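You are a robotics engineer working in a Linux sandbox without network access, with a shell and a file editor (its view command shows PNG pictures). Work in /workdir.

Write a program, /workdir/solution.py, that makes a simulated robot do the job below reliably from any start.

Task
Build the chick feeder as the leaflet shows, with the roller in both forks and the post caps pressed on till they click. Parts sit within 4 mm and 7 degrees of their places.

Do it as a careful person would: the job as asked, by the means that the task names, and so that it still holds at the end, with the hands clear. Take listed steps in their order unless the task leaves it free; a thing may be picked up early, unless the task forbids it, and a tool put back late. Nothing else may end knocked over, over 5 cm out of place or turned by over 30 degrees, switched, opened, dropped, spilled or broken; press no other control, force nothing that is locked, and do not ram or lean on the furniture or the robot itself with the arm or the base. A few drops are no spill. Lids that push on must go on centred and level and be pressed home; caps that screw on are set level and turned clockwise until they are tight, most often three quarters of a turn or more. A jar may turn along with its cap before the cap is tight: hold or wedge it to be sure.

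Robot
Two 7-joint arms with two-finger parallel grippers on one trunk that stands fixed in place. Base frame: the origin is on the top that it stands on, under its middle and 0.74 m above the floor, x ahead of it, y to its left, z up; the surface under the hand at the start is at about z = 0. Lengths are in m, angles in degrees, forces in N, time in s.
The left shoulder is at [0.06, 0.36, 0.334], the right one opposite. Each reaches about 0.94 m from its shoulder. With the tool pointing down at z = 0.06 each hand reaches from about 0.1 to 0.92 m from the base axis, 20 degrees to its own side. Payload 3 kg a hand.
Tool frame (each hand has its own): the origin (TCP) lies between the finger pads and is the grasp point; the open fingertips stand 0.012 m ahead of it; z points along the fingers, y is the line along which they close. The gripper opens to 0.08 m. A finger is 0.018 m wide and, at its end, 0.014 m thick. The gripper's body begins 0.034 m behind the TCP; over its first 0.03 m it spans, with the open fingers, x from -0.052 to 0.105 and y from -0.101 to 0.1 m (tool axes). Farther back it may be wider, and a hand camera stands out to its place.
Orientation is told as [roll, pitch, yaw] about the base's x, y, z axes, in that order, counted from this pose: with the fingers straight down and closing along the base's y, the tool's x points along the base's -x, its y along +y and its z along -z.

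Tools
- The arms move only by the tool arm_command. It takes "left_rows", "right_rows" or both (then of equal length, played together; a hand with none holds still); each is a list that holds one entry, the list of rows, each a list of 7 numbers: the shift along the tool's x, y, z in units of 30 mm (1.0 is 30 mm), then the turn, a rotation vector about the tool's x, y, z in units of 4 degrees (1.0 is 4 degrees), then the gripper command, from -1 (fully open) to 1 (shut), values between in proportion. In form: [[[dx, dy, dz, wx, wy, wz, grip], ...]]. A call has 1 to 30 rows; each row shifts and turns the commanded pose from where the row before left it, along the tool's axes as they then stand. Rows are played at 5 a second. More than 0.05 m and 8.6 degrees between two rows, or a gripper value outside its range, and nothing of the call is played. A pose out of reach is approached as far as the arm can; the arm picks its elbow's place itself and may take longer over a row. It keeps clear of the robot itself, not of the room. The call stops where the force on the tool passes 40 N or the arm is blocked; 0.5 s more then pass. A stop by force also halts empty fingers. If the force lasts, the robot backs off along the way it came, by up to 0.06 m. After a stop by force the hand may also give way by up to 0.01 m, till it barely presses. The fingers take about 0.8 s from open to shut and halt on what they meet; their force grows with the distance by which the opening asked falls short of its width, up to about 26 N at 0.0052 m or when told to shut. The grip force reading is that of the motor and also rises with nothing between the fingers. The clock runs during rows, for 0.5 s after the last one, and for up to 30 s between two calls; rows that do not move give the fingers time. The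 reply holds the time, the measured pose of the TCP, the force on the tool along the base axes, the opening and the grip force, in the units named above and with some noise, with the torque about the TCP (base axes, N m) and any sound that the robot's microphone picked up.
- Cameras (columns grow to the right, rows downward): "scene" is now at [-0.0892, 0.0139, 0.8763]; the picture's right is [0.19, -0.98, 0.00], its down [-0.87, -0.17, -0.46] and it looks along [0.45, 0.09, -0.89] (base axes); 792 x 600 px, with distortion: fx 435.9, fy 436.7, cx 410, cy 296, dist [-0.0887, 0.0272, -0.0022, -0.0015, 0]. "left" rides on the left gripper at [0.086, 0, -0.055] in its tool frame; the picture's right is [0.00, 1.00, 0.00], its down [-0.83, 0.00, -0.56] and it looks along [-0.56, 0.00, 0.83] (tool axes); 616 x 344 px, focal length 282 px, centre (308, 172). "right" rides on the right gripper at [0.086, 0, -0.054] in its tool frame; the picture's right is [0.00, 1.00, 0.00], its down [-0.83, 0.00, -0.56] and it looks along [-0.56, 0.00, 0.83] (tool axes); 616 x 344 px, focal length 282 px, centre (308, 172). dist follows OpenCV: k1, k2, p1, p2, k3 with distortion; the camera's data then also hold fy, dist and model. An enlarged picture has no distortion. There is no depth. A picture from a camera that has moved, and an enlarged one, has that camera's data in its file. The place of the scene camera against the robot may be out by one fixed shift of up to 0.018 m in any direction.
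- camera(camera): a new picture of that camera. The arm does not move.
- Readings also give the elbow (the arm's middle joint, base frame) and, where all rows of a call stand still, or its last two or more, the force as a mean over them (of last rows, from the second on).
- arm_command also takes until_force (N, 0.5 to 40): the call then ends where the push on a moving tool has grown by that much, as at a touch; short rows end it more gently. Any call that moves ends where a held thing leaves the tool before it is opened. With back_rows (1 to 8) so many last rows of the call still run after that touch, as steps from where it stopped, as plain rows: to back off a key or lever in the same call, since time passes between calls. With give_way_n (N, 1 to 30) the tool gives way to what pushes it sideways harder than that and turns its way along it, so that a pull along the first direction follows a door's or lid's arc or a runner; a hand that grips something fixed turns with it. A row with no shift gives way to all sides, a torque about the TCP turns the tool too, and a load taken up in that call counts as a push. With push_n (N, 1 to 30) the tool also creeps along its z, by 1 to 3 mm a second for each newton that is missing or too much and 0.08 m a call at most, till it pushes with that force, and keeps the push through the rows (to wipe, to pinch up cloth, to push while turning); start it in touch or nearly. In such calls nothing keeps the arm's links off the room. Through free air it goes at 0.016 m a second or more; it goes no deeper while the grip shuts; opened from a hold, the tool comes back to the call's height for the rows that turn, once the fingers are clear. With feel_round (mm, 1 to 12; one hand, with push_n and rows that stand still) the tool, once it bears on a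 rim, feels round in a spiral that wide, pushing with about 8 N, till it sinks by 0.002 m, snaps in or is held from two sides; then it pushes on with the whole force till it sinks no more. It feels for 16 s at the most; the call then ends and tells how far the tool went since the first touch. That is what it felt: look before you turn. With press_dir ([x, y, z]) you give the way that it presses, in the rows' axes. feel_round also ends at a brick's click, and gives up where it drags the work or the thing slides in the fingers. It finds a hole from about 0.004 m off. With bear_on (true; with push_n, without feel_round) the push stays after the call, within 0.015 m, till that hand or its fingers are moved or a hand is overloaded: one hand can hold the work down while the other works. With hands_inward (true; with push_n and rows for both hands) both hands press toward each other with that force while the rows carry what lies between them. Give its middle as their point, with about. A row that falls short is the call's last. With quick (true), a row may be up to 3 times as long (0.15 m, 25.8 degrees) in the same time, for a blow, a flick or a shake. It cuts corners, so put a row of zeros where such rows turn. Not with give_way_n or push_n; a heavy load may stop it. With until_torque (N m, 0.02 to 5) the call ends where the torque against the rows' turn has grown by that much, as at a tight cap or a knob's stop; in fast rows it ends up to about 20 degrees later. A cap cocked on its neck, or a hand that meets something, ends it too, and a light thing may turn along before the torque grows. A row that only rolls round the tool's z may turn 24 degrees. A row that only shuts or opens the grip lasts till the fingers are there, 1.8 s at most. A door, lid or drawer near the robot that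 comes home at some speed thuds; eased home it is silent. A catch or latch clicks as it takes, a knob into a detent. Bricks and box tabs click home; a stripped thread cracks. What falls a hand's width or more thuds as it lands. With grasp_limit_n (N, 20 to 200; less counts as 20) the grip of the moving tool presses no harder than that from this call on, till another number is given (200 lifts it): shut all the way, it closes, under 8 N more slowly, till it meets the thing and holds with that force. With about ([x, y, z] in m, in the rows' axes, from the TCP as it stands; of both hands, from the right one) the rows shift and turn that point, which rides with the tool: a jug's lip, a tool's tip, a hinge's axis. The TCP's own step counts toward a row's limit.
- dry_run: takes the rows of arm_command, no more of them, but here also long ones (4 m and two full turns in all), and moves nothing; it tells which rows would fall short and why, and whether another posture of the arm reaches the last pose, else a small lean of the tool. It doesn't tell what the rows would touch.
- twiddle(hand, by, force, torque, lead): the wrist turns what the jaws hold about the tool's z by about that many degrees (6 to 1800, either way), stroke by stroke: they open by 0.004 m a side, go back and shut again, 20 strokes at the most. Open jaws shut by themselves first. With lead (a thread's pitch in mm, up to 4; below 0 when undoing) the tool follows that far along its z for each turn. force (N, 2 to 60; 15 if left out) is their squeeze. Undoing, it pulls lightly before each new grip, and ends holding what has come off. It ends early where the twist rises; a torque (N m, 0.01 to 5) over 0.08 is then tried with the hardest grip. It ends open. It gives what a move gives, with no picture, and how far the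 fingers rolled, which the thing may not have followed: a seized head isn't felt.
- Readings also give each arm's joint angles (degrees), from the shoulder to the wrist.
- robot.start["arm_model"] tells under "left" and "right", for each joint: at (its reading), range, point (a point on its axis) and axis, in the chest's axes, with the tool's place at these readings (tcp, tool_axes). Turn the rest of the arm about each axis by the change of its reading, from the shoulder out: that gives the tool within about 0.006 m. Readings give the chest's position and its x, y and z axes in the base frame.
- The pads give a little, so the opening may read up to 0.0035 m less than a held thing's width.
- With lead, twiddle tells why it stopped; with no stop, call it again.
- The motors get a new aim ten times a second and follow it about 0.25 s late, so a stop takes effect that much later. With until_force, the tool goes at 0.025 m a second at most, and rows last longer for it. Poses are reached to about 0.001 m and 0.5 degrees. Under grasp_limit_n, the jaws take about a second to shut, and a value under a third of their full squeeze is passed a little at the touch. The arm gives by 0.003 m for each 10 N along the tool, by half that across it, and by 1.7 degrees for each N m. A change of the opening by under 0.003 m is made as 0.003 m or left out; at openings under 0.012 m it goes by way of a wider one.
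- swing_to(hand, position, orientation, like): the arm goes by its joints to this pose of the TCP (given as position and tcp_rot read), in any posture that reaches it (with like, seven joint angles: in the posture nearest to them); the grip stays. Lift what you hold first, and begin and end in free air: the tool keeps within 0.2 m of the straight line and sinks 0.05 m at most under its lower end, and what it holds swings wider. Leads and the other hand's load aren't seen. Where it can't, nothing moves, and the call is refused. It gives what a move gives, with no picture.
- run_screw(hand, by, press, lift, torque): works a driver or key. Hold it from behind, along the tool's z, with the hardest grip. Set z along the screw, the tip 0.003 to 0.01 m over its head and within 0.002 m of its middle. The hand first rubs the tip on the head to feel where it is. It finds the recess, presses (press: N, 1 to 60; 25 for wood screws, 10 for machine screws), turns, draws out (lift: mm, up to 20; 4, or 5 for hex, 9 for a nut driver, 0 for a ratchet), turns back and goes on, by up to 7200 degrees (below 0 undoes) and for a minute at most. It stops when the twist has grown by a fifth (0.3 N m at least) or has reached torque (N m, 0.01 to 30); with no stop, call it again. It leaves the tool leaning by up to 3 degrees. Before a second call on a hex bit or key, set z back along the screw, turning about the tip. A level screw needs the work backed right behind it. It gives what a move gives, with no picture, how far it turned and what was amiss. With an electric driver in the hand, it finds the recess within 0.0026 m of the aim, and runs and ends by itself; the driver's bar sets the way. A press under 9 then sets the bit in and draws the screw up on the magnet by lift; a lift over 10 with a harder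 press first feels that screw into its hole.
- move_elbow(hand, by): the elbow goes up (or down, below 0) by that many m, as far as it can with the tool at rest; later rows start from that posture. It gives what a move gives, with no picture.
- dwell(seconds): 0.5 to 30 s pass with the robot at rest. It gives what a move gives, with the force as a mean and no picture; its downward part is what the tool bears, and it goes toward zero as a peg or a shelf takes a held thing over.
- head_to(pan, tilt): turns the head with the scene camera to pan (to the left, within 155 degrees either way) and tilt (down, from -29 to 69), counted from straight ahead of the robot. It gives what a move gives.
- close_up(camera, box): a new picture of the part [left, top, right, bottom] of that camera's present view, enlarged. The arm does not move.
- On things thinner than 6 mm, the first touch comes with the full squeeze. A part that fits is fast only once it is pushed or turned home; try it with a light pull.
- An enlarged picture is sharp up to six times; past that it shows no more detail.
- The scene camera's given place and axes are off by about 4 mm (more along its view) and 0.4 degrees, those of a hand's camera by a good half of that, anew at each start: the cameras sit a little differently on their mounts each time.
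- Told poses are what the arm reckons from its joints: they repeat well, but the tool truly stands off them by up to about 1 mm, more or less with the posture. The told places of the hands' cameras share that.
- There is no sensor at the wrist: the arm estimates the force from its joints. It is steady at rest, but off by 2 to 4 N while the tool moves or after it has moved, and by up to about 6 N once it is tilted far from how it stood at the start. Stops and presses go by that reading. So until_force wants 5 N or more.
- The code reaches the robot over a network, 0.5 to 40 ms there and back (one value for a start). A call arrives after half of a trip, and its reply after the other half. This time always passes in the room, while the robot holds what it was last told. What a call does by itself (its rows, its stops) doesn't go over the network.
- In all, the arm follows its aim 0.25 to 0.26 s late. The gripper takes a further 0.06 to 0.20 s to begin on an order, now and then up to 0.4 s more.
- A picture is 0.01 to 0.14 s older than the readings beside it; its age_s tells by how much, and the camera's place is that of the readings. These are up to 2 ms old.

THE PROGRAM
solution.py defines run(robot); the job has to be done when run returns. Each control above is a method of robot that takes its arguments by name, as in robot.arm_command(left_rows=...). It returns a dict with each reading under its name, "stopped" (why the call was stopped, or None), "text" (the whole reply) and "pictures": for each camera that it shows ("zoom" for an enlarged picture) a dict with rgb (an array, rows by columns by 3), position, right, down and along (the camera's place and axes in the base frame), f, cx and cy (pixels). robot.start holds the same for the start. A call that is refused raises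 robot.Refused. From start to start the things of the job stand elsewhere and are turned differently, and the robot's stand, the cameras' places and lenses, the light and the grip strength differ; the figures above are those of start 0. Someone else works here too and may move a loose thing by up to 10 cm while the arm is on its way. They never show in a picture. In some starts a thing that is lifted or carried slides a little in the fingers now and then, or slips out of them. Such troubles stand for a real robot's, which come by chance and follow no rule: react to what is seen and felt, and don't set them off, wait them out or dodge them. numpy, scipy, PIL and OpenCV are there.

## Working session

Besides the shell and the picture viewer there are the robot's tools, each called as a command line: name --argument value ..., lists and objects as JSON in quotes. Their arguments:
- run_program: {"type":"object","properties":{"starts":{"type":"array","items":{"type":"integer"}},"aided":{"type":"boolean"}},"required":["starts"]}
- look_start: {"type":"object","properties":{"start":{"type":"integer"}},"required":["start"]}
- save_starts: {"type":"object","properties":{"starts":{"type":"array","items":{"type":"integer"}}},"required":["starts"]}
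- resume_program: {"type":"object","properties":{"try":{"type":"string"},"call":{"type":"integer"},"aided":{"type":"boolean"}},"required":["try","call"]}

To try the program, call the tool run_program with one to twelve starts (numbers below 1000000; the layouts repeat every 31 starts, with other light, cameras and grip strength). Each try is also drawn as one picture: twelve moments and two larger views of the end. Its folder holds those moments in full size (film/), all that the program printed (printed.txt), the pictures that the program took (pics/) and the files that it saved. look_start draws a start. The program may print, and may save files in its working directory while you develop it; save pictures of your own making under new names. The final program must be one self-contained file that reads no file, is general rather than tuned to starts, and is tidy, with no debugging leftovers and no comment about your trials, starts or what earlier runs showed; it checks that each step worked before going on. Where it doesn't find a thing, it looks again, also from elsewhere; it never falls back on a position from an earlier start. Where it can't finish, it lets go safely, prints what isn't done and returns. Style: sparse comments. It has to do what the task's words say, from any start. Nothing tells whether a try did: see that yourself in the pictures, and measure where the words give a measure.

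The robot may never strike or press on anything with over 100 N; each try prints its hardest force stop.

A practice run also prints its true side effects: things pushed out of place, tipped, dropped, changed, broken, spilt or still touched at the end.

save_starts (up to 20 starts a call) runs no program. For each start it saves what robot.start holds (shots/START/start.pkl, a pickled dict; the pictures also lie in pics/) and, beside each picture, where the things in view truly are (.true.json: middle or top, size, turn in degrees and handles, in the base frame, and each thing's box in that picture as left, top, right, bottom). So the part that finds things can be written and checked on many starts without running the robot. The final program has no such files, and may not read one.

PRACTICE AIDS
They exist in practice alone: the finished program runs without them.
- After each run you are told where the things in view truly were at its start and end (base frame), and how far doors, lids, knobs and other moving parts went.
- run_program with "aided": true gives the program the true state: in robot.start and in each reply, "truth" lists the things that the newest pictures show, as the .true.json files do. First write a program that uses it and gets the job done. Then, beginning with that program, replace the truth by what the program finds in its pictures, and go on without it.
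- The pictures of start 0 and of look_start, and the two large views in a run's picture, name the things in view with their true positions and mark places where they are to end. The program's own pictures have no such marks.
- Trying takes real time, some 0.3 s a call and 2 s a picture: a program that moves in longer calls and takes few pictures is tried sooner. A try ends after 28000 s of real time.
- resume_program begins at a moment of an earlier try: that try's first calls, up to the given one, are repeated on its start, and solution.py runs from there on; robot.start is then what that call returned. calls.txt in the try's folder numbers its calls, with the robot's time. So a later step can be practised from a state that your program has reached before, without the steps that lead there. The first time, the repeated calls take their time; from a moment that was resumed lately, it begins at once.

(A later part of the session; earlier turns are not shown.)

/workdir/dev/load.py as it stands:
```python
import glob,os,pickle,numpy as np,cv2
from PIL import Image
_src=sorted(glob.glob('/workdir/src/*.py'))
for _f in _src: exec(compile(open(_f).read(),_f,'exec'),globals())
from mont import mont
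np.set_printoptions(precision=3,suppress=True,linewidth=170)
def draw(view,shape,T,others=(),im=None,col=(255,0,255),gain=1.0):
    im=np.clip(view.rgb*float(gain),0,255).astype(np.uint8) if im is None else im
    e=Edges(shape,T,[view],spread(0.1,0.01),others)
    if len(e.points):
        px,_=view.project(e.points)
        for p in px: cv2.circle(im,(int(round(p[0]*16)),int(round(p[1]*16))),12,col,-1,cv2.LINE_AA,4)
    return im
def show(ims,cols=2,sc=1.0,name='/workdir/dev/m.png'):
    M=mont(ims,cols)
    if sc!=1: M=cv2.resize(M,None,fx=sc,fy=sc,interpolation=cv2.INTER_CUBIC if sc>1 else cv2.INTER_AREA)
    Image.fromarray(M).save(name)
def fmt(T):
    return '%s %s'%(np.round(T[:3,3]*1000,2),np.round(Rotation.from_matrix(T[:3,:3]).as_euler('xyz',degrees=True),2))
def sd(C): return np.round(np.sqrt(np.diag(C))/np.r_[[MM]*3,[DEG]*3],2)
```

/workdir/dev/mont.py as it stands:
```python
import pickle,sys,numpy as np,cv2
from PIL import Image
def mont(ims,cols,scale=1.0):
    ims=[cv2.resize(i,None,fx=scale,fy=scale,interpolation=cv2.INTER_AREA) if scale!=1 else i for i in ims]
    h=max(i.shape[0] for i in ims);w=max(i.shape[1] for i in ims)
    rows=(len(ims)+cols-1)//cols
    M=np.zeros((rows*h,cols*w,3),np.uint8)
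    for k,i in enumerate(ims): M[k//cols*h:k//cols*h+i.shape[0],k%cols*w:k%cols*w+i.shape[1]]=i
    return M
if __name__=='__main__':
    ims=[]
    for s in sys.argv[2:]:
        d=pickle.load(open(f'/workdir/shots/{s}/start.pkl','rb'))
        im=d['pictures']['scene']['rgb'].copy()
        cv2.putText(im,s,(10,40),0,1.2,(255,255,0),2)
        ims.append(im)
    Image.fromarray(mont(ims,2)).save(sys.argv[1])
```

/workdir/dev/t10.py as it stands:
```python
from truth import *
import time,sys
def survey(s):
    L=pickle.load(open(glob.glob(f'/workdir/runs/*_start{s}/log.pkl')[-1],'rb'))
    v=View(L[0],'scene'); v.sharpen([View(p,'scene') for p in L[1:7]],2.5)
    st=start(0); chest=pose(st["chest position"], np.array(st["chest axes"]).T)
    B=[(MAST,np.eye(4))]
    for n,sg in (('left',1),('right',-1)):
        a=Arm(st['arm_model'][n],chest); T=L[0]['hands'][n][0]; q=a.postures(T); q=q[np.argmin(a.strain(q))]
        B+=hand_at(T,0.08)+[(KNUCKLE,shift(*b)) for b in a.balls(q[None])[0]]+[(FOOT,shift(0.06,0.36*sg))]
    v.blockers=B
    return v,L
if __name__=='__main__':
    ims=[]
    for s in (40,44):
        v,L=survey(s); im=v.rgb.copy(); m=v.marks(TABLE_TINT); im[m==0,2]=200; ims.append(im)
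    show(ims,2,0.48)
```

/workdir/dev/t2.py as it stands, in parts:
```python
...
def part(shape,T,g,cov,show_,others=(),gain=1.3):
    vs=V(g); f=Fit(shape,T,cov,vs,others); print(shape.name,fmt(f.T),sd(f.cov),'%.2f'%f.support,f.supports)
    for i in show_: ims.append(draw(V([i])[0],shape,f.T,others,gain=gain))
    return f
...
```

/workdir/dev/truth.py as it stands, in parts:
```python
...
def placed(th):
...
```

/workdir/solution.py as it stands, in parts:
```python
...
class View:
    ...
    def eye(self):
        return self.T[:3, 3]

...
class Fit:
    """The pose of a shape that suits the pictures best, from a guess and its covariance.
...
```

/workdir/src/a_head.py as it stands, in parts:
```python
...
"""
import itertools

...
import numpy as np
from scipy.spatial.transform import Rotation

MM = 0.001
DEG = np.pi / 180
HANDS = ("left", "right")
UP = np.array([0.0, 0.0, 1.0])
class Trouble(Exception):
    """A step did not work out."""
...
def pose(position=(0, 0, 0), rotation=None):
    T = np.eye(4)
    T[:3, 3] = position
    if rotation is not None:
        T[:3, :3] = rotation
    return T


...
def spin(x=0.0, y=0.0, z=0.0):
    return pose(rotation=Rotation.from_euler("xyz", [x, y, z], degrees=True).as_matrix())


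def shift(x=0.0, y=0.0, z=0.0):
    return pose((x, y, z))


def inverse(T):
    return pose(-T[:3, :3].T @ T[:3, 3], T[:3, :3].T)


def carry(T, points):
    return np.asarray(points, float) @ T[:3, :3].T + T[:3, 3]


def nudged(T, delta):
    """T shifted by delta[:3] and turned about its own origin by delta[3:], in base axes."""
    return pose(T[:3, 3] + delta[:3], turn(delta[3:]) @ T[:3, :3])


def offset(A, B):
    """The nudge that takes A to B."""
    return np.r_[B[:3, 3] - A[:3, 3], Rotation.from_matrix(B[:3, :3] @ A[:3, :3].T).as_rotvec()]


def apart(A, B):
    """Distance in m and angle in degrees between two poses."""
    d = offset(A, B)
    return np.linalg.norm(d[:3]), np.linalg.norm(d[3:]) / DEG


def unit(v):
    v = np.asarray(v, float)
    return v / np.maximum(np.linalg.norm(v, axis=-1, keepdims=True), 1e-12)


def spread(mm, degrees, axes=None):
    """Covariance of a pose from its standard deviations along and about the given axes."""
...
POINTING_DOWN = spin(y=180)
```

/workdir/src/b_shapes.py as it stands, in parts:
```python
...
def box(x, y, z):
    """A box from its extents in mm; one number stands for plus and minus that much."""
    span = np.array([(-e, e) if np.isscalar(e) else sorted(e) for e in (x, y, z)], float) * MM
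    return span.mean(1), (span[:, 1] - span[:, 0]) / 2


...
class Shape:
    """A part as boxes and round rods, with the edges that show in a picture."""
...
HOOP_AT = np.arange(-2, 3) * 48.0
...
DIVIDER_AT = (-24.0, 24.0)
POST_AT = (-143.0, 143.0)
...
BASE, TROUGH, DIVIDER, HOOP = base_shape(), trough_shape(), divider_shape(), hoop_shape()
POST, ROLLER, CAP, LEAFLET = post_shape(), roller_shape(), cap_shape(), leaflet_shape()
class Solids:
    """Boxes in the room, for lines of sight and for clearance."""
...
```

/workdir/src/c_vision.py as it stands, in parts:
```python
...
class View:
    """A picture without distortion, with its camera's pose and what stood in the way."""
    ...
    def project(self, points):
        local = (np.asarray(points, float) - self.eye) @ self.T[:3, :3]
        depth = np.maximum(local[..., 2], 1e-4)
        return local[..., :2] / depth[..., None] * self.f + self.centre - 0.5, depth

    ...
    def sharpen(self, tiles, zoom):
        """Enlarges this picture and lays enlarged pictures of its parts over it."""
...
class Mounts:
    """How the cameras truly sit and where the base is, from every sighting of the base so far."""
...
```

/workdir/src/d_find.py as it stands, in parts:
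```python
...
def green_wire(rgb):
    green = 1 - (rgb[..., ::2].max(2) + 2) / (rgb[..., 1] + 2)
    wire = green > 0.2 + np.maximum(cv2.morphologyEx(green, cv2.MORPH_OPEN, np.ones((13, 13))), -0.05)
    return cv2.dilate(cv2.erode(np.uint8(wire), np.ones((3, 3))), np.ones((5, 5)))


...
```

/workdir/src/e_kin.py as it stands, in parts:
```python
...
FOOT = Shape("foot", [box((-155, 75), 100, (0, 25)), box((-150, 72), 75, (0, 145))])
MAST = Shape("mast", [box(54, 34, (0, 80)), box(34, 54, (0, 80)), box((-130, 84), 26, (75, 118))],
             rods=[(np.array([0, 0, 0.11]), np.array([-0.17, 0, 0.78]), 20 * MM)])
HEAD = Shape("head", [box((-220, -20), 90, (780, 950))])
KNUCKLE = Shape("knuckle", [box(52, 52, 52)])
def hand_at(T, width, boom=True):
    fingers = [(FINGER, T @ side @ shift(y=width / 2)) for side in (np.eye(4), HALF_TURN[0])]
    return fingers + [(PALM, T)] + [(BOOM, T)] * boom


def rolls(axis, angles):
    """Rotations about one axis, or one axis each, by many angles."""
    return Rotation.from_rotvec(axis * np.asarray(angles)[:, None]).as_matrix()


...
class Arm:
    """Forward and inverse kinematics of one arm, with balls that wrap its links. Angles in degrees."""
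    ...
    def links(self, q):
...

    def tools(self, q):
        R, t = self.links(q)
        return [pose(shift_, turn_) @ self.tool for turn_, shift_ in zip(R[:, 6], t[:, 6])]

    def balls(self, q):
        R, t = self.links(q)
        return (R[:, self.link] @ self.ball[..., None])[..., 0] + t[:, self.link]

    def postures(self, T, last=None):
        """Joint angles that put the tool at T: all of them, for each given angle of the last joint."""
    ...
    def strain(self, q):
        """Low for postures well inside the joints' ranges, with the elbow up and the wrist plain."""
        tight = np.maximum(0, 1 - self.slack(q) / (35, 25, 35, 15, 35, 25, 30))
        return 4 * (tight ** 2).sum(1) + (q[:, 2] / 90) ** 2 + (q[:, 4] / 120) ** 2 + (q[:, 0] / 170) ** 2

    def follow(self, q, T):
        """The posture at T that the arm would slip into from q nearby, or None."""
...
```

```bash
cd /workdir && sed -i 's/np.ones((13, 13))), -0.05)/np.ones((13, 13))), -0.14)/' src/d_find.py && python3 - <<'E'
p='/workdir/src/e_kin.py'; s=open(p).read()
s=s.replace('''    def tools(self, q):
        R, t = self.links(q)
        return [pose(shift_, turn_) @ self.tool for turn_, shift_ in zip(R[:, 6], t[:, 6])]

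    def balls(self, q):
        R, t = self.links(q)
        return (R[:, self.link] @ self.ball[..., None])[..., 0] + t[:, self.link]
''','''    def place(self, q):
        """The tool's poses and the middles of the balls at these postures."""
        R, t = self.links(q)
        tools = np.tile(np.eye(4), (len(q), 1, 1))
        tools[:, :3, :3], tools[:, :3, 3] = R[:, 6], t[:, 6]
        return tools @ self.tool, (R[:, self.link] @ self.ball[..., None])[..., 0] + t[:, self.link]
''')
s=s.replace('''def rolls(axis, angles):''','''def beads(placed):
    """Middles and radii of balls that roughly fill the shapes."""
    middles, radii = [], []
    for shape, T in placed:
        for frame, half in shape.blocks:
            counts = np.ceil(half / max(1.3 * half.min(), 12 * MM)).astype(int)
            cells = itertools.product(*((2 * np.arange(n) + 1) / n - 1 for n in counts))
            middles.append(carry(T @ frame, np.array(list(cells)) * half))
            radii.append(np.full(counts.prod(), 0.85 * np.linalg.norm(half / counts)))
    return np.vstack(middles), np.concatenate(radii)


def rolls(axis, angles):''')
open(p,'w').write(s)
E
sed -i 's/a.balls(q\[None\])\[0\]/a.place(q[None])[1][0]/' dev/t10.py
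cat > src/f_rig.py <<'E'


# ---------------------------------------------------------------- the robot

OPEN = 0.08
FINEST = np.array([MM] * 3 + [0.5 * DEG] * 3)


class Dropped(Trouble):
    """The part has left the fingers."""


def numbers(array):
    return np.asarray(array, float).tolist()


def raised(T, height, way=UP):
    return shift(*(way * height)) @ T


class Hand:
    """One arm. T is where its tool is, aim where it was told to be, hold the part's pose in the tool's frame."""

    def __init__(self, name, arm):
        self.name, self.arm = name, arm
        self.grip = -1.0
        self.part = self.hold = self.held_width = None

    def read(self, reply):
        def value(key):
            return np.array(reply[f"{self.name}_{key}"], float)

        self.T = pose(value("position")) @ spin(*value("tcp_rot")) @ POINTING_DOWN
        self.q, self.force = value("joint angles"), value("wrist_force")
        self.width = float(value("gripper_width"))

    def load(self):
        return [(self.part.shape, self.hold)] if self.part else []

    def body(self):
        """Middles and radii of balls round the whole arm, its hand and what it holds."""
        middles, radii = beads(hand_at(np.eye(4), self.width) + self.load())
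        return np.vstack([self.arm.place(self.q[None])[1][0], carry(self.T, middles)]), np.r_[self.arm.radius, radii]


class Rig:
    """Moves the hands and takes pictures."""

    def __init__(self, robot):
        self.robot, self.mounts, self.balance, self.heard = robot, Mounts(), {}, ""
        start = robot.start
        chest = pose(start["chest position"], np.array(start["chest axes"]).T)
        self.hands = [Hand(name, Arm(start["arm_model"][name], chest)) for name in HANDS]
        self.trunk = [(MAST, np.eye(4))] + [(FOOT, shift(*hand.arm.point[0, :2])) for hand in self.hands]
        self.note(start)
        for hand in self.hands:
            hand.aim = hand.T

    def note(self, reply):
        for hand in self.hands:
            hand.read(reply)
        self.heard += str(reply.get("heard") or "")
        return reply

    def other(self, hand):
        return self.hands[hand is self.hands[0]]

    def moved(self, hand, reply, aim):
        self.note(reply)
        hand.aim = hand.T if aim is None or reply["stopped"] else aim
        if hand.part and hand.width < hand.held_width - min(hand.held_width / 2, 6 * MM):
            raise Dropped(f"the {hand.part.shape.name} slipped out of the fingers")
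        return reply["stopped"]

    def glide(self, hand, target, step=0.025, **options):
        """A straight move. Tells why it was stopped, if it was."""
        distance, angle = apart(hand.aim, target)
        count = int(np.clip(np.ceil(max(distance / step, angle / min(7.0, 300 * step))), 1, 30))
        rows, T, delta = [], hand.aim, offset(hand.aim, target) / count
        for _ in range(count):
            local = delta.reshape(2, 3) @ T[:3, :3]
            rows.append(numbers([*local[0] / 0.03, *local[1] / (4 * DEG), hand.grip]))
            T = nudged(T, delta)
        reply = self.robot.arm_command(**{f"{hand.name}_rows": [rows]}, **options)
        return self.moved(hand, reply, target)

    def go(self, hand, target, **options):
        """A straight move through free air, which has to arrive."""
        for _ in range(2):
            stopped = self.glide(hand, target, **options)
            distance, angle = apart(hand.T, target)
            if distance < 2 * MM and angle < 1.5:
                return
            hand.aim = hand.T
            if stopped:
                break
        raise Trouble(f"the {hand.name} hand fell short by {distance / MM:.0f} mm ({stopped or 'out of reach'})")

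    def trim(self, hand, target, point=(0, 0, 0)):
        """Brings a point of the tool as near to its place at the target as the arm's finest steps allow."""
        for _ in range(3):
            delta = np.rint(offset(hand.T, target) / FINEST * 0.9) * FINEST
            delta[:3] = 0
            delta[:3] = np.rint((carry(target, point) - carry(nudged(hand.T, delta), point)) / MM * 0.95) * MM
            if not delta.any() or self.glide(hand, nudged(hand.aim, delta), step=0.01):
                return

    def feel(self, hand, **options):
        """Presses straight down from where the tool is."""
        down = numbers(-UP @ hand.T[:3, :3])
        rows = [[0.0] * 6 + [hand.grip]] * 5
        return self.moved(hand, self.robot.arm_command(**{f"{hand.name}_rows": [rows]}, press_dir=down, **options), None)

    def jaws(self, hand, width):
        grip = float(np.clip(1 - 2 * width / OPEN, -1, 1))
        if grip != hand.grip:
            hand.grip = grip
            self.note(self.robot.arm_command(**{f"{hand.name}_rows": [[[0.0] * 6 + [grip]] * 2]}))

    def swing(self, hand, T, q):
        angles = Rotation.from_matrix((T @ inverse(POINTING_DOWN))[:3, :3]).as_euler("xyz", degrees=True)
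        reply = self.robot.swing_to(hand=hand.name, position=numbers(T[:3, 3]), orientation=numbers(angles),
                                    like=numbers(q))
        if self.moved(hand, reply, T):
            raise Trouble(f"the {hand.name} arm was stopped on its way")

    def view(self, picture, camera):
        blockers = list(self.trunk)
        for hand in self.hands:
            blockers += hand_at(hand.T, hand.width, boom=camera != hand.name)
            if camera != hand.name:
                blockers += [(KNUCKLE, shift(*ball)) for ball in hand.arm.place(hand.q[None])[1][0]]
        return View(picture, camera, self.mounts.mend[camera], blockers, self.balance.get(camera, 1.0))

    def look(self, camera):
        return self.view(self.note(self.robot.camera(camera=camera))["pictures"][camera], camera)

    def zoom(self, frame):
        return self.view(self.robot.close_up(camera="scene", box=[int(e) for e in frame])["pictures"]["zoom"], "scene")

    def overview(self):
        """The whole table from the head, put together from enlarged pictures."""
        view = self.look("scene")
        width, height = view.size * 0.4
        far, near = np.clip(view.project([(0.72, 0, 0), (-0.05, 0, 0)])[0][:, 1], 0, view.size[1])
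        frames = [(left, top, left + width, top + height)
                  for top in (far, near - height) for left in np.linspace(0, view.size[0] - width, 3)]
        view.sharpen([self.zoom(frame) for frame in frames], 2.5)
        return view

    def close_up(self, points):
        """An enlarged picture of these points from the head."""
        camera = self.mounts.scene
        pixels = camera.project(points)[0]
        half = np.maximum(np.ptp(pixels, axis=0) / 2 + 12, camera.size / 12)
        half = min((half / camera.size).max(), 0.5) * camera.size
        middle = np.clip((pixels.min(0) + pixels.max(0)) / 2, half, camera.size - half)
        return self.zoom([*(middle - half), *(middle + half)])
E
cat > src/g_plan.py <<'E'


# ---------------------------------------------------------------- the room and the ways through it

JIG = Shape("jig", [box(186, 76, (-38, -25))])
STAND = Shape("stand", [box((0, 195), 210, (0, 4))])
RACKS = {HOOP: Shape("rack", [box(26, 57, (0, 21))]), DIVIDER: Shape("rack", [box(26, 37, (0, 17))]),
         POST: Shape("rack", [box(28, 28, (0, 25))]),
         ROLLER: Shape("cradle", [box((88 * s, 112 * s), 23, (0, 16)) for s in (-1, 1)])}


class Part:
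    def __init__(self, shape, T):
        self.shape, self.T = shape, T
        self.built = self.held = False
        self.failures = 0

    @property
    def middle(self):
        return carry(self.T, self.shape.middle)


class Room:
    """What stands where."""

    def __init__(self, trunk, low, high):
        self.low, self.high = low, high
        (_, right), (far, left) = low / MM, high / MM
        beyond = [box((far + 50, far + 400), 2000, 1500), box(2000, (right - 400, right - 60), 1500),
                  box(2000, (left + 150, left + 900), (0, 290))]
        self.bounds = trunk + [(HEAD, np.eye(4)), (Shape("walls", beyond), np.eye(4))]
        self.fixed, self.parts = [], []

    def on_table(self, points):
        return ((points[:, :2] > self.low) & (points[:, :2] < self.high)).all(1)

    def things(self, *without):
        return self.fixed + [(p.shape, p.T) for p in self.parts if not p.held and p not in without]

    def solids(self, *without):
        return Solids(self.bounds + self.things(*without))

    def loose(self, shape):
        return [p for p in self.parts if p.shape is shape and not p.built and not p.held]


class Grasp:
    """The tool's pose in a part's frame, the part's width there, and how much less it is liked than the best."""

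    def __init__(self, point, heading, width, tilt, cost):
        self.width, self.cost = width * MM, cost + (tilt / 20) ** 2
        rise = 12 * np.cos(tilt * DEG) + 9 * abs(np.sin(tilt * DEG)) - 12
        self.T = shift(*np.array(point) * MM + UP * rise * MM) @ spin(z=heading) @ spin(y=tilt) @ POINTING_DOWN
        self.opening = min(self.width + 18 * MM, OPEN)


def grasps(*kinds, tilts=(0, -15, 15, -30, 30)):
    return [Grasp(point, heading + side, width, tilt, cost)
            for point, heading, width, cost in kinds for side in (0, 180) for tilt in tilts]


GRASPS = {
    TROUGH: grasps(*[((x, 0, 26), 0, 56, abs(x) / 15) for x in (0, -35, 35)]),
    DIVIDER: grasps(((0, 0, 52), 0, 50, 0), ((0, 0, 52), 90, 5, 0.5)),
    HOOP: grasps(((0, 0, 92.5), 90, 5, 0), tilts=(0, -15, 15)),
    POST: grasps(((0, 0, 133), 0, 26, 0), ((0, 0, 133), 90, 26, 0.5)),
    ROLLER: grasps(*[((x, 0, 3), 0, 26, abs(x) / 15) for x in (0, -30, 30)]),
    CAP: grasps(((0, 0, 15), 0, 34, 0), ((0, 0, 15), 90, 34, 0)),
}
HOVER = 0.085


class Planner:
    """Chooses postures and ways that keep an arm, its hand and its load clear of everything."""

    def __init__(self, rig, room):
        self.rig, self.room = rig, room

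    def park_pose(self, hand):
        return pose((0.45, hand.arm.point[0, 1], 0.6)) @ POINTING_DOWN

    def hand_gap(self, T, width, solids):
        """How far the hand is from coming too near to anything; below zero it is."""
        fingers, body = hand_at(T, width)[:2], hand_at(T, width)[2:]
        lowest = min(carry(P, shape.corners)[:, 2].min() for shape, P in fingers + body)
        if lowest < 1.5 * MM or Solids(fingers).gap(solids) < 0.8 * MM:
            return -1.0
        return Solids(body).gap(solids) - 5 * MM

    def arm_gap(self, hand, q, solids, other, tool=None):
        """The least distance from the arm to anything at each posture; with tool, also from these balls on it."""
        arm = hand.arm
        tools, balls = arm.place(q)
        own, own_radii = beads(hand_at(np.eye(4), OPEN / 2)) if tool is None else tool
        own = own @ tools[:, :3, :3].transpose(0, 2, 1) + tools[:, None, :3, 3]
        moving = np.concatenate([balls[:, arm.trunk:], own], 1)
        radii = np.r_[arm.radius[arm.trunk:], own_radii]
        count = len(radii) if tool else len(arm.radius) - arm.trunk
        room = solids.distance(moving[:, :count].reshape(-1, 3)).reshape(len(q), -1)
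        gap = (np.minimum(room, moving[:, :count, 2]) - radii[:count]).min(1)
        fore = arm.wrist - arm.trunk
        between = np.linalg.norm(moving[:, fore:, None] - balls[:, None, :arm.trunk], axis=3)
        gap = np.minimum(gap, (between - radii[fore:, None] - arm.radius[:arm.trunk]).min((1, 2)) - 0.03)
        between = cdist(moving.reshape(-1, 3), other[0]) - other[1]
        return np.minimum(gap, (between.min(1).reshape(len(q), -1) - radii).min(1) - 0.03)

    def parked_body(self, hand):
        idle = copy.copy(hand)
        idle.T, idle.part = self.park_pose(hand), None
        options = hand.arm.postures(idle.T)
        idle.q = options[hand.arm.strain(options).argmin()]
        return idle.body()

    def reach(self, hand, poses, width, solids, other):
        """The cost and the first posture of going through the poses, or None where that cannot be done."""
        gaps = []
        for T in poses[::-1]:
            gaps.append(self.hand_gap(T, width, solids))
            if gaps[-1] < 0:
                return None
        options = hand.arm.postures(poses[-1])
        if not len(options):
            return None
        options = options[np.argsort(hand.arm.strain(options))[:40]]
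        room = self.arm_gap(hand, options, solids, other)
        costs = np.where(room > 0.005, hand.arm.strain(options) + 20 * np.maximum(0, 0.05 - room), np.inf)
        q, cost = options[costs.argmin()], costs.min()
        for T in poses[-2::-1]:
            q = hand.arm.follow(q, T) if cost < 6 else None
            if q is None or self.arm_gap(hand, q[None], solids, other)[0] < 0.005:
                return None
            cost = max(cost, hand.arm.strain(q[None])[0])
        return (cost + 80 * max(0, 0.015 - min(gaps)), q) if cost < 6 else None

    def approach(self, hand, T, width, solids, other, height=HOVER, upright=False):
        """The cost, the direction and the first posture of the best way in to T, or None."""
        leaning = T[2, 2] > -0.99 and not upright
        for way in [UP] + [-T[:3, 2], unit(-T[:3, 2] * (2, 2, 1))] * bool(leaning):
            found = self.reach(hand, [raised(T, h, way) for h in np.linspace(height, 0, 4)], width, solids, other)
            if found:
                return found[0], way, found[1]
        return None

    def plan(self, part, seats, height, banned=(), hands=None):
        """The best hand, grasp, way in, posture and seat for taking the part to one of the seats, or None."""
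        around, options = self.room.solids(), []
        there = self.room.solids(part)
        for hand in hands or self.rig.hands:
            other = self.parked_body(self.rig.other(hand))
            known = {}
            for grasp in sorted(GRASPS[part.shape], key=lambda g: g.cost):
                if (hand, grasp) in banned or (options and grasp.cost > min(o[0] for o in options)):
                    continue
                pick = self.approach(hand, part.T @ grasp.T, grasp.opening, around, other)
                for seat in seats if pick else ():
                    T = seat @ grasp.T
                    key = tuple(np.round(T, 3).ravel()) + (grasp.width,)
                    if key not in known:
                        known[key] = self.approach(hand, T, grasp.opening, there, other, height, upright=True)
                    if known[key]:
                        travel = np.abs(np.r_[known[key][2] - pick[2], pick[2] - hand.q]).sum() / 1500
                        options.append((grasp.cost + pick[0] + known[key][0] + travel, hand, grasp, *pick[1:], seat))
        return min(options, key=lambda o: o[0], default=None)

    def route(self, hand, goal):
        """Postures that lead to the goal posture by swings that touch nothing, or None."""
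        arm, solids, other = hand.arm, self.room.solids(), self.rig.other(hand).body()
        tool = beads(hand_at(np.eye(4), hand.width) + hand.load())
        ends = self.arm_gap(hand, np.array([hand.q, goal]), solids, other, tool)
        lean = max(25, 10 + np.arccos(-arm.place(np.array([hand.q, goal]))[0][:, 2, 2]).max() / DEG)

        def clear(a, b):
            path = np.linspace(a, b, int(np.abs(b - a).max() / 2.5) + 4)
            tools = arm.place(path)[0]
            need = np.full(len(path), 0.03)
            for end, gap in zip(arm.place(np.array([hand.q, goal]))[0], ends):
                need = np.minimum(need, gap - 2 * MM + 0.1 * np.linalg.norm(tools[:, :3, 3] - end[:3, 3], axis=1))
            level = not hand.part or (-tools[:, 2, 2]).min() > np.cos(lean * DEG)
            return level and (self.arm_gap(hand, path, solids, other, tool) > need).all()

        def above(q):
            ladder, T = [q], arm.place(q[None])[0][0]
            while len(ladder) < 7 and T[2, 3] < 0.5:
                T = raised(T, 0.06)
                q = arm.follow(q, T)
                if q is None or not clear(ladder[0], q):
                    break
                ladder.append(q)
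            return ladder

        if clear(hand.q, goal):
            return [goal]
        up, down = above(hand.q), above(goal)
        pairs = sorted(itertools.product(range(len(up)), range(len(down))), key=lambda p: (sum(p), max(p)))
        for i, j in pairs[1:]:
            if clear(up[i], down[j]):
                return [up[i]] * (i > 0) + [down[j]] * (j > 0) + [goal]
        noise = np.random.default_rng(0)
        for _ in range(150):
            i, j = noise.integers(len(up)), noise.integers(len(down))
            T = arm.place((up[i] + down[j])[None] / 2)[0][0] @ spin(z=noise.normal(0, 30))
            T[:3, 3] = (*noise.normal(T[:2, 3] + (0.08, 0), 0.1), noise.uniform(0.25, 0.6))
            options = arm.postures(T)
            if len(options):
                via = options[(arm.strain(options) + (((options - (up[i] + down[j]) / 2) / 60) ** 2).sum(1)).argmin()]
                if clear(up[i], via) and clear(via, down[j]):
                    return [up[i]] * bool(i) + [via] + [down[j]] * bool(j) + [goal]
        return None
E
sed -i 's/^import itertools/import copy\nimport itertools/; s/^from scipy.spatial.transform import Rotation/from scipy.spatial.distance import cdist\nfrom scipy.spatial.transform import Rotation/' src/a_head.py
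cat > dev/t14.py <<'E'
from truth import *
import sys,time
class Fake:
    def __init__(s,st): s.start=st
def world(s):
    rig=Rig(Fake(start(s))); th=things(s)+things(s+31 if s+31<40 else s); 
    th=list({(x['name'],tuple(x['centre'])):x for x in th}.values())
    P=placed(th); B=[T for sh,T in P if sh is BASE][0]
    room=Room(rig.trunk,np.array([-0.085,B[1,3]-0.645]),np.array([0.81,B[1,3]+0.645]))
    room.fixed+=[(BASE,B),(JIG,B)]
    for x in th:
        if x['name']=='leaflet' and abs(x['centre'][1]-B[1,3])<0.5:
            G=pose((*x['centre'][:2],0))@spin(z=x['yaw']+90)@shift(-0.0945); room.fixed+=[(LEAFLET,G@spin(y=29)),(STAND,G)]
    fixed={HOOP:[pose((B[0,3]+0.03,B[1,3]-0.24-0.044*k,0.004))@spin(z=90) for k in range(5)],DIVIDER:[pose((B[0,3]-0.105,B[1,3]-y,0.004))@spin(z=90) for y in (.24,.29)],POST:[pose((B[0,3]-0.01,B[1,3]+y,0.003))@spin(z=90) for y in (.315,.39)]}
    P=[(sh,T) for sh,T in P if sh not in fixed and sh is not BASE]+[(sh,T) for sh in fixed for T in fixed[sh]]
    for sh,T in P:
        room.parts.append(Part(sh,T))
        if sh in RACKS and (sh is not ROLLER or T[2,3]>0.015): room.fixed.append((RACKS[sh],raised(T,-T[2,3])))
    pl=Planner(rig,room)
    for h in rig.hands:
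        h.T=pl.park_pose(h); q=h.arm.postures(h.T); h.q=q[h.arm.strain(q).argmin()]
    return rig,room,pl,B
STEPS=[(TROUGH,(0,0,-7),7)]+[(DIVIDER,(x,0,-4),37) for x in DIVIDER_AT]+[(HOOP,(x,0,-22),22) for x in HOOP_AT]+[(POST,(x,0,-24),24) for x in POST_AT]+[(ROLLER,(0,0,98),36)]+[(CAP,(x,0,111),10) for x in POST_AT]
if __name__=='__main__':
  for s in map(int,sys.argv[1:]):
    rig,room,pl,B=world(s); out=[]; t=time.time()
    for sh,at,entry in STEPS:
        seat=B@shift(*np.array(at)*MM); c=room.loose(sh)
        if not c: out.append(sh.name[0]+'?'); continue
        plans=[(pl.plan(p,[seat@w for w in sh.twins if w[2,2]>0],entry*MM+0.05),p) for p in sorted(c,key=lambda p:np.linalg.norm(p.middle-seat[:3,3]))[:2]]
        ok=[x for x in plans if x[0]]
        if not ok: p=c[0]; out.append('%s!%s'%(sh.name,fmt(p.T))); 
        else:
            (cost,h,g,way,q,st),p=min(ok,key=lambda x:x[0][0]); tilt=np.arccos(-g.T[2,2])/DEG
            out.append('%s%s%.1f%s'%(sh.name[0],h.name[0].upper(),cost,'/%.0f'%tilt if tilt>1 else ''))
        p.T=seat; p.built=True
    print(s,' '.join(out),'%.0fs'%(time.time()-t),flush=True)
E
cd dev; export OMP_NUM_THREADS=1; python3 t14.py $(seq 0 15) > /tmp/a.txt & python3 t14.py $(seq 16 30) > /tmp/b.txt; wait; cat /tmp/a.txt /tmp/b.txt
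```

```text
0 tR0.5 dL1.0 dL1.0 hR0.4 hR0.3 hR0.4 hL0.5 hL0.5 pR1.1/15 pL1.3/15 rR2.0/15 cL1.3/15 cL1.8/15 5s
1 tR0.6 dL1.0 dL1.0 hR0.4 hR0.3 hR0.4 hL0.5 hL0.5 pR1.1/15 pL1.3/15 rR2.0/15 cR1.4 cL2.4/15 5s
2 tR0.8 dL1.0 dL1.3 hR0.4 hL0.7 hL0.5 hR0.8 hR1.0/15 pR0.4 pR1.3/15 rR1.3 cL0.6 cR1.5 7s
3 trough![117. -47.   0.] [   0.    0. -100.] dL4.1/30 dL4.6/30 hL0.5 hR1.1/15 hL0.6 hR0.9/15 hR1.1/15 pR0.5 pR1.7/15 rR0.7 cL2.2/15 cap![ 474. -249.    0.] [  0.   0. 128.] 5s
4 trough![121. -20.   0.] [ 0.  0. 75.] dL1.0 dL1.3 hR0.4 hL0.7 hL0.5 hR0.8 hR1.0/15 pR0.4 pR1.3/15 rR2.0/15 cR3.5/30 cap![485. -83.   0.] [  0.   0. 107.] 5s
5 trough![136.  50.   0.] [  0.   0. -66.] dL1.6 dL4.3/30 hL0.5 hL0.5 hL1.1/15 hL0.6 hR1.0/15 pR0.5 pR1.7/15 rR2.1/15 cL1.6 cL2.8/15 5s
6 tL0.6 dR4.4/15 dR4.2/30 hR0.3 hR0.8 hR0.7 hR1.2/15 hR0.8/15 pL0.3 pL0.8 rR2.1/15 cL4.5/30 c? 4s
7 tR3.8 dL0.9 dL0.9 hR0.4 hR0.4 hR0.4 hL0.3 hL0.5 pL1.2/15 pL0.8 rR2.1/15 cL1.1/15 cap![ 370. -315.    0.] [  0.   0. 107.] 4s
8 tR0.6 dL1.0 dL1.0 hR0.4 hR0.3 hR0.4 hL0.5 hL0.5 pR1.1/15 pL1.3/15 roller![525. 197.  13.] [  0.   0. -82.] cR0.3 cR5.5/30 5s
9 tL3.9/15 dL1.0 dL1.0 hR0.3 hR0.4 hL0.5 hL0.5 hR0.9/15 pR0.5 pR1.3/15 rR2.0/15 cap![ 64. -72.   0.] [ 0.  0. 33.] c? 4s
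10 tR0.5 dL1.0 dL1.0 hR0.4 hR0.3 hR0.4 hL0.5 hL0.5 pR1.1/15 pL1.3/15 rR2.0/15 cR0.5 cL1.3/15 4s
11 tR0.5 dL1.0 dL1.3 hR0.4 hL0.6 hL0.5 hR0.8/15 hR0.8 pR0.4 pR1.3/15 rR2.0/15 cL1.8 cL3.6/30 5s
12 tR4.2/15 dL1.0 dL1.0 hR0.4 hR0.3 hR0.4 hL0.5 hL0.5 pR1.1/15 pL1.3/15 rR2.0/15 cR0.6 cL0.5 4s
13 tL0.5 dR4.4/15 dR4.2/30 hR0.3 hR0.8 hR0.7 hR1.2/15 hR0.8/15 pL0.3 pL0.8 rL0.8 c? c? 3s
14 tL0.9 dR1.2 dL1.0 hR0.4 hR0.4 hR0.5 hR0.4 hL0.4 pL1.2/15 pL0.4 roller![253. 259.  13.] [  0.   0. -99.] cR0.7 cL0.8 5s
15 tL1.3 dL1.7 dL2.0 hL0.6 hR0.8 hR1.0/15 hR0.4 hR0.9/15 pR0.4 pR1.3/15 rR0.8 cR0.3 cR1.0/15 5s
16 tL1.5 dL4.1/30 dL4.6/30 hL0.5 hR1.1/15 hL0.6 hR0.9/15 hR1.1/15 pR0.5 pR1.7/15 roller![ 86. 143.  13.] [  0.   0. -27.] cap![ 184. -254.    0.] [  0.   0. 155.] c? 5s
17 tR1.5 dL1.0 dL1.3 hR0.4 hL0.6 hL0.5 hR0.8/15 hR0.9 pR0.4 pR1.3/15 roller![504.  26.  13.] [  0.   0. -98.] cL1.7/15 cL1.8/15 6s
18 tR0.7 dR1.2 dL1.0 hR0.4 hR0.4 hR0.5 hR0.4 hL0.4 pL1.2/15 pL0.4 roller![265. 171.  13.] [  0.   0. -95.] cL1.0/15 cL3.0/15 5s
19 tL4.2/15 dL1.0 dL1.3 hR0.4 hL0.7 hL0.5 hR0.8 hR1.0/15 pR0.4 pR1.3/15 rL0.5 cR3.0/15 cap![ 320. -354.    0.] [ 0.  0. -5.] 5s
20 tR3.6 dL1.0 dL1.0 hR0.4 hR0.3 hR0.4 hL0.5 hL0.5 pR1.1/15 pL1.3/15 rR2.0/15 cR1.0 cL0.5 5s
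21 tR0.7 dL1.0 dL1.0 hR0.4 hR0.3 hR0.4 hL0.5 hL0.5 pR1.1/15 pL1.3/15 rR2.0/15 cR0.7 cL1.5/15 5s
22 tR0.5 dR1.2 dL1.0 hR0.4 hR0.4 hR0.5 hR0.4 hL0.4 pL1.2/15 pL0.5 rL4.1/15 cR0.7 cap![64. 56.  0.] [ 0.  0. -2.] 5s
23 tR1.0 dL1.0 dL1.0 hR0.4 hR0.3 hR0.4 hL0.5 hL0.5 pR1.1/15 pL1.3/15 rR2.0/15 cL1.3/15 cL1.2 5s
24 tR0.6 dL0.9 dL1.0 hR0.4 hR0.3 hR0.4 hL0.5 hL0.5 pR1.1/15 pL1.3/15 rR2.0/15 cL1.3 cL1.3/15 5s
25 tR0.8 dR1.1 dL1.0 hR0.4 hR0.4 hR0.5 hR0.4 hL0.4 pL1.2/15 pL0.4 rL5.1 cL1.4/15 cap![101. -55.   0.] [ 0.  0. 52.] 5s
26 tR0.7 dL1.0 dL1.0 hR0.4 hR0.3 hR0.4 hL0.5 hL0.5 pR1.1/15 pL1.3/15 roller![227. 429.  13.] [ 0.  0. 78.] cR0.6 cL0.6 5s
27 tR0.6 dL1.0 dL1.0 hR0.4 hR0.3 hR0.4 hL0.5 hL0.5 pR1.1/15 pL1.3/15 rR2.0/15 cR0.4 cL1.1 5s
28 tR2.5/15 dL1.0 dL1.0 hR0.4 hR0.3 hR0.4 hL0.5 hL0.5 pR1.1/15 pL1.3/15 rR2.0/15 cL1.1/15 cap![ 165. -258.    0.] [ 0.  0. 98.] 5s
29 tR0.8 dL1.0 dL1.0 hR0.4 hR0.3 hR0.4 hL0.5 hL0.5 pR1.1/15 pL1.3/15 rL4.3/15 cL1.1/15 cL2.8/15 6s
30 tL0.8 dL1.7 dL2.1 hL0.6 hR0.8 hR0.9/15 hR0.4 hR0.9/15 pR0.4 pR1.3/15 rR0.6 cL1.2 c? 5s
```

```bash
cd /workdir/dev && cat > top.py <<'E'
from load import *
def top(placed,sc=330,extra=(),title=''):
    im=np.full((int(0.95*sc),int(1.5*sc),3),255,np.uint8)
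    f=lambda p:np.c_[(0.75-p[:,1])*sc,(0.82-p[:,0])*sc]
    col=dict(cap=(255,0,0),roller=(200,0,200),trough=(120,120,120),hoop=(0,160,0),divider=(220,190,0),post=(110,50,0),base=(230,200,140),leaflet=(0,0,255))
    for sh,T in list(placed)+list(extra):
        if sh.name in('walls','head','stand','jig'): continue
        for c in carry(T,sh.corners).reshape(-1,8,3):
            cv2.polylines(im,[cv2.convexHull((f(c)*16).astype(np.int32))],True,col.get(sh.name,(0,150,150) if sh.name in('palm','boom','finger') else (0,0,0)),1,cv2.LINE_AA,4)
    cv2.putText(im,str(title),(5,20),0,0.6,(0,0,0),1); return im
E
cat > t15.py <<'E'
from t14 import *
from top import top
ims=[]
for s in map(int,sys.argv[1:]):
    rig,room,pl,B=world(s); ims.append(top(room.bounds+room.things(),title=s))
show(ims,3)
E
python3 t15.py 3 4 5 7 8 14 16 19 22 26 6 28
```

```text
(no output)
```

View /workdir/dev/m.png

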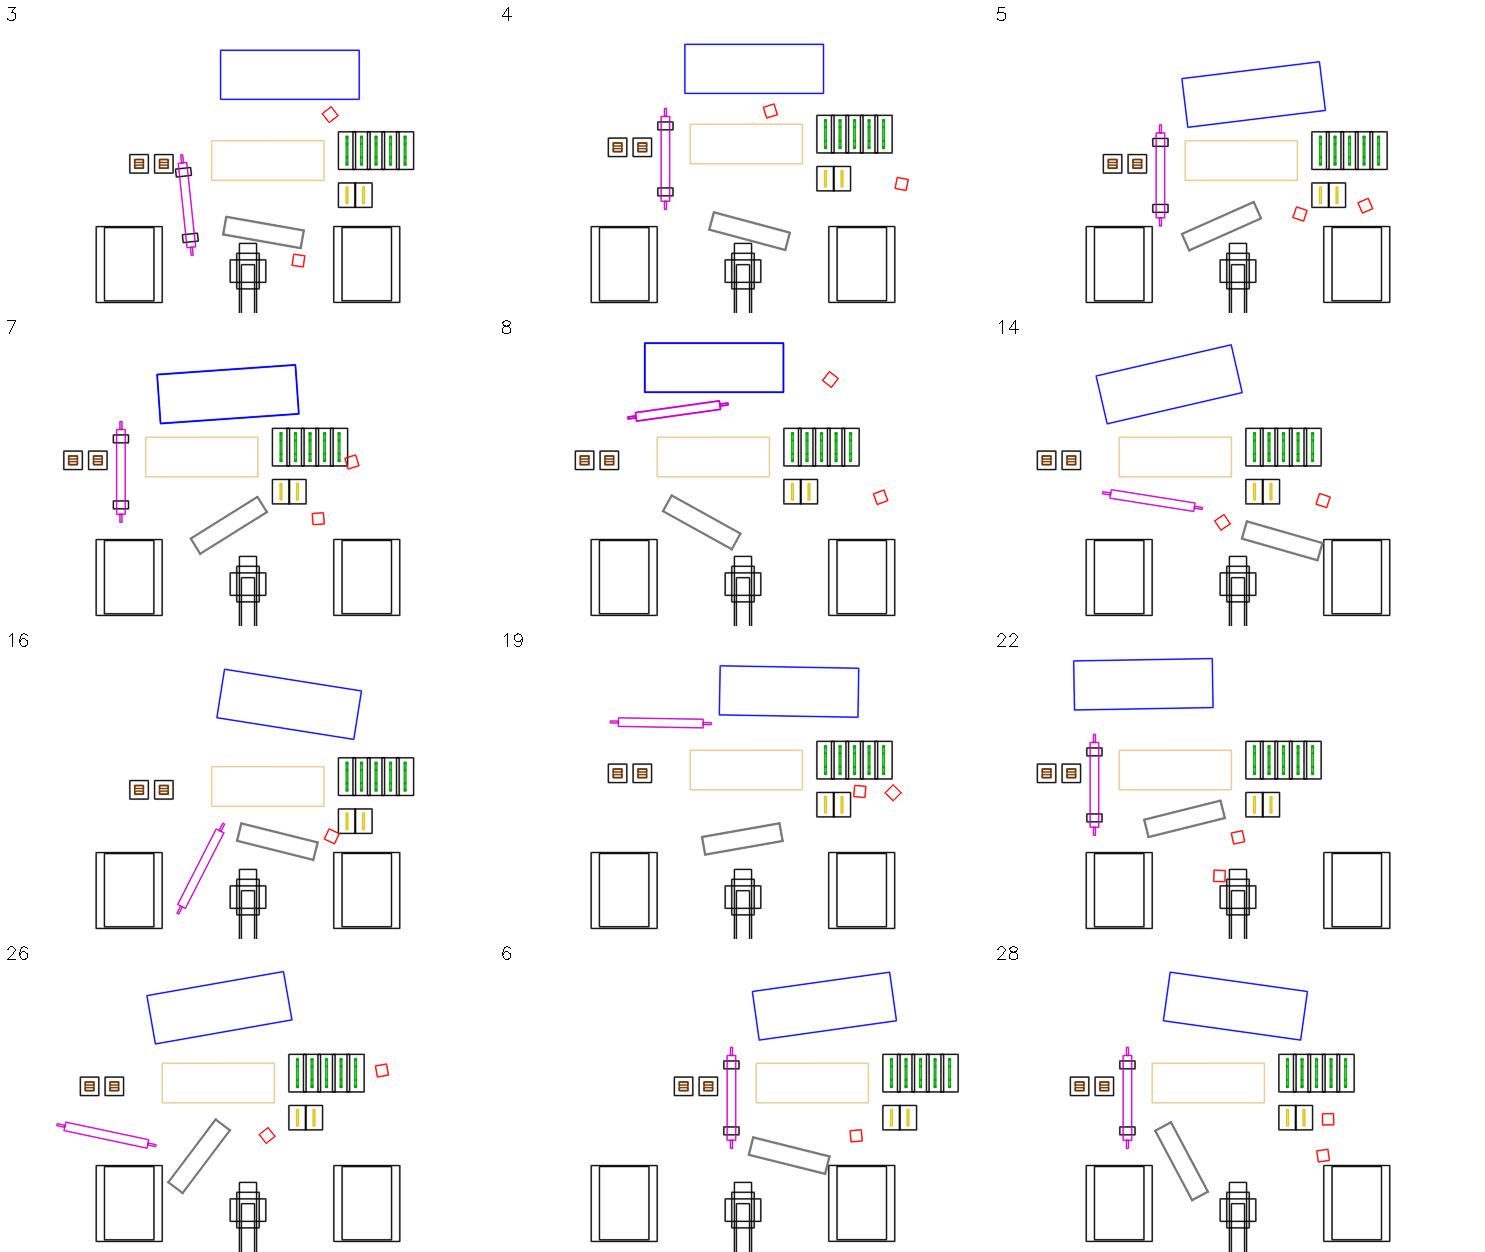

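```bash
cd /workdir/dev && cat > t12.py <<'E'
from t10 import *
def rect(v,z,x0,x1,y0,y1,sc=2.0,g=1.4):
    X,Y=np.meshgrid(np.arange(x1,x0,-1/sc),np.arange(y1,y0,-1/sc),indexing='ij')
    px=v.project(np.dstack([X,Y,np.full_like(X,z)])*MM)[0].astype(np.float32)
    im=np.clip(cv2.remap(v.rgb,px[...,0],px[...,1],cv2.INTER_LINEAR)*g,0,255).astype(np.uint8)
    for x in range(int(np.ceil(x0/20))*20,int(x1),20):
        r=int((x1-x)*sc); cv2.putText(im,str(x),(0,r+3),0,0.35,(255,255,0),1)
        for y in range(int(np.ceil(y0/20))*20,int(y1),20): im[r-1:r+1,int((y1-y)*sc)-1:int((y1-y)*sc)+1]=(255,0,255)
    for y in range(int(np.ceil(y0/40))*40,int(y1),40): cv2.putText(im,str(y),(int((y1-y)*sc)-12,10),0,0.35,(255,255,0),1)
    return im
if __name__=='__main__':
    v,L=survey(44); P=placed(L[0]['truth']); B=[T for sh,T in P if sh is BASE][0]; print(fmt(B))
    f=Fit(BASE,B,spread(10,0.7),[v],tries=300); v.T=B@inverse(f.T)@v.T
    ims=[rect(v,10,-110,150,200,470),rect(v,45,-110,150,-135,135,g=2.5)]
    v.T=inverse(pose((B[0,3],B[1,3],0)))@v.T
    ims+=[rect(v,20,-160,100,-460,-190),rect(v,20,-170,90,170,440)]
    show(ims,2)
E
python3 t12.py
```

```text
[ 385. -210.   38.] [ 0.  0. 90.]
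```

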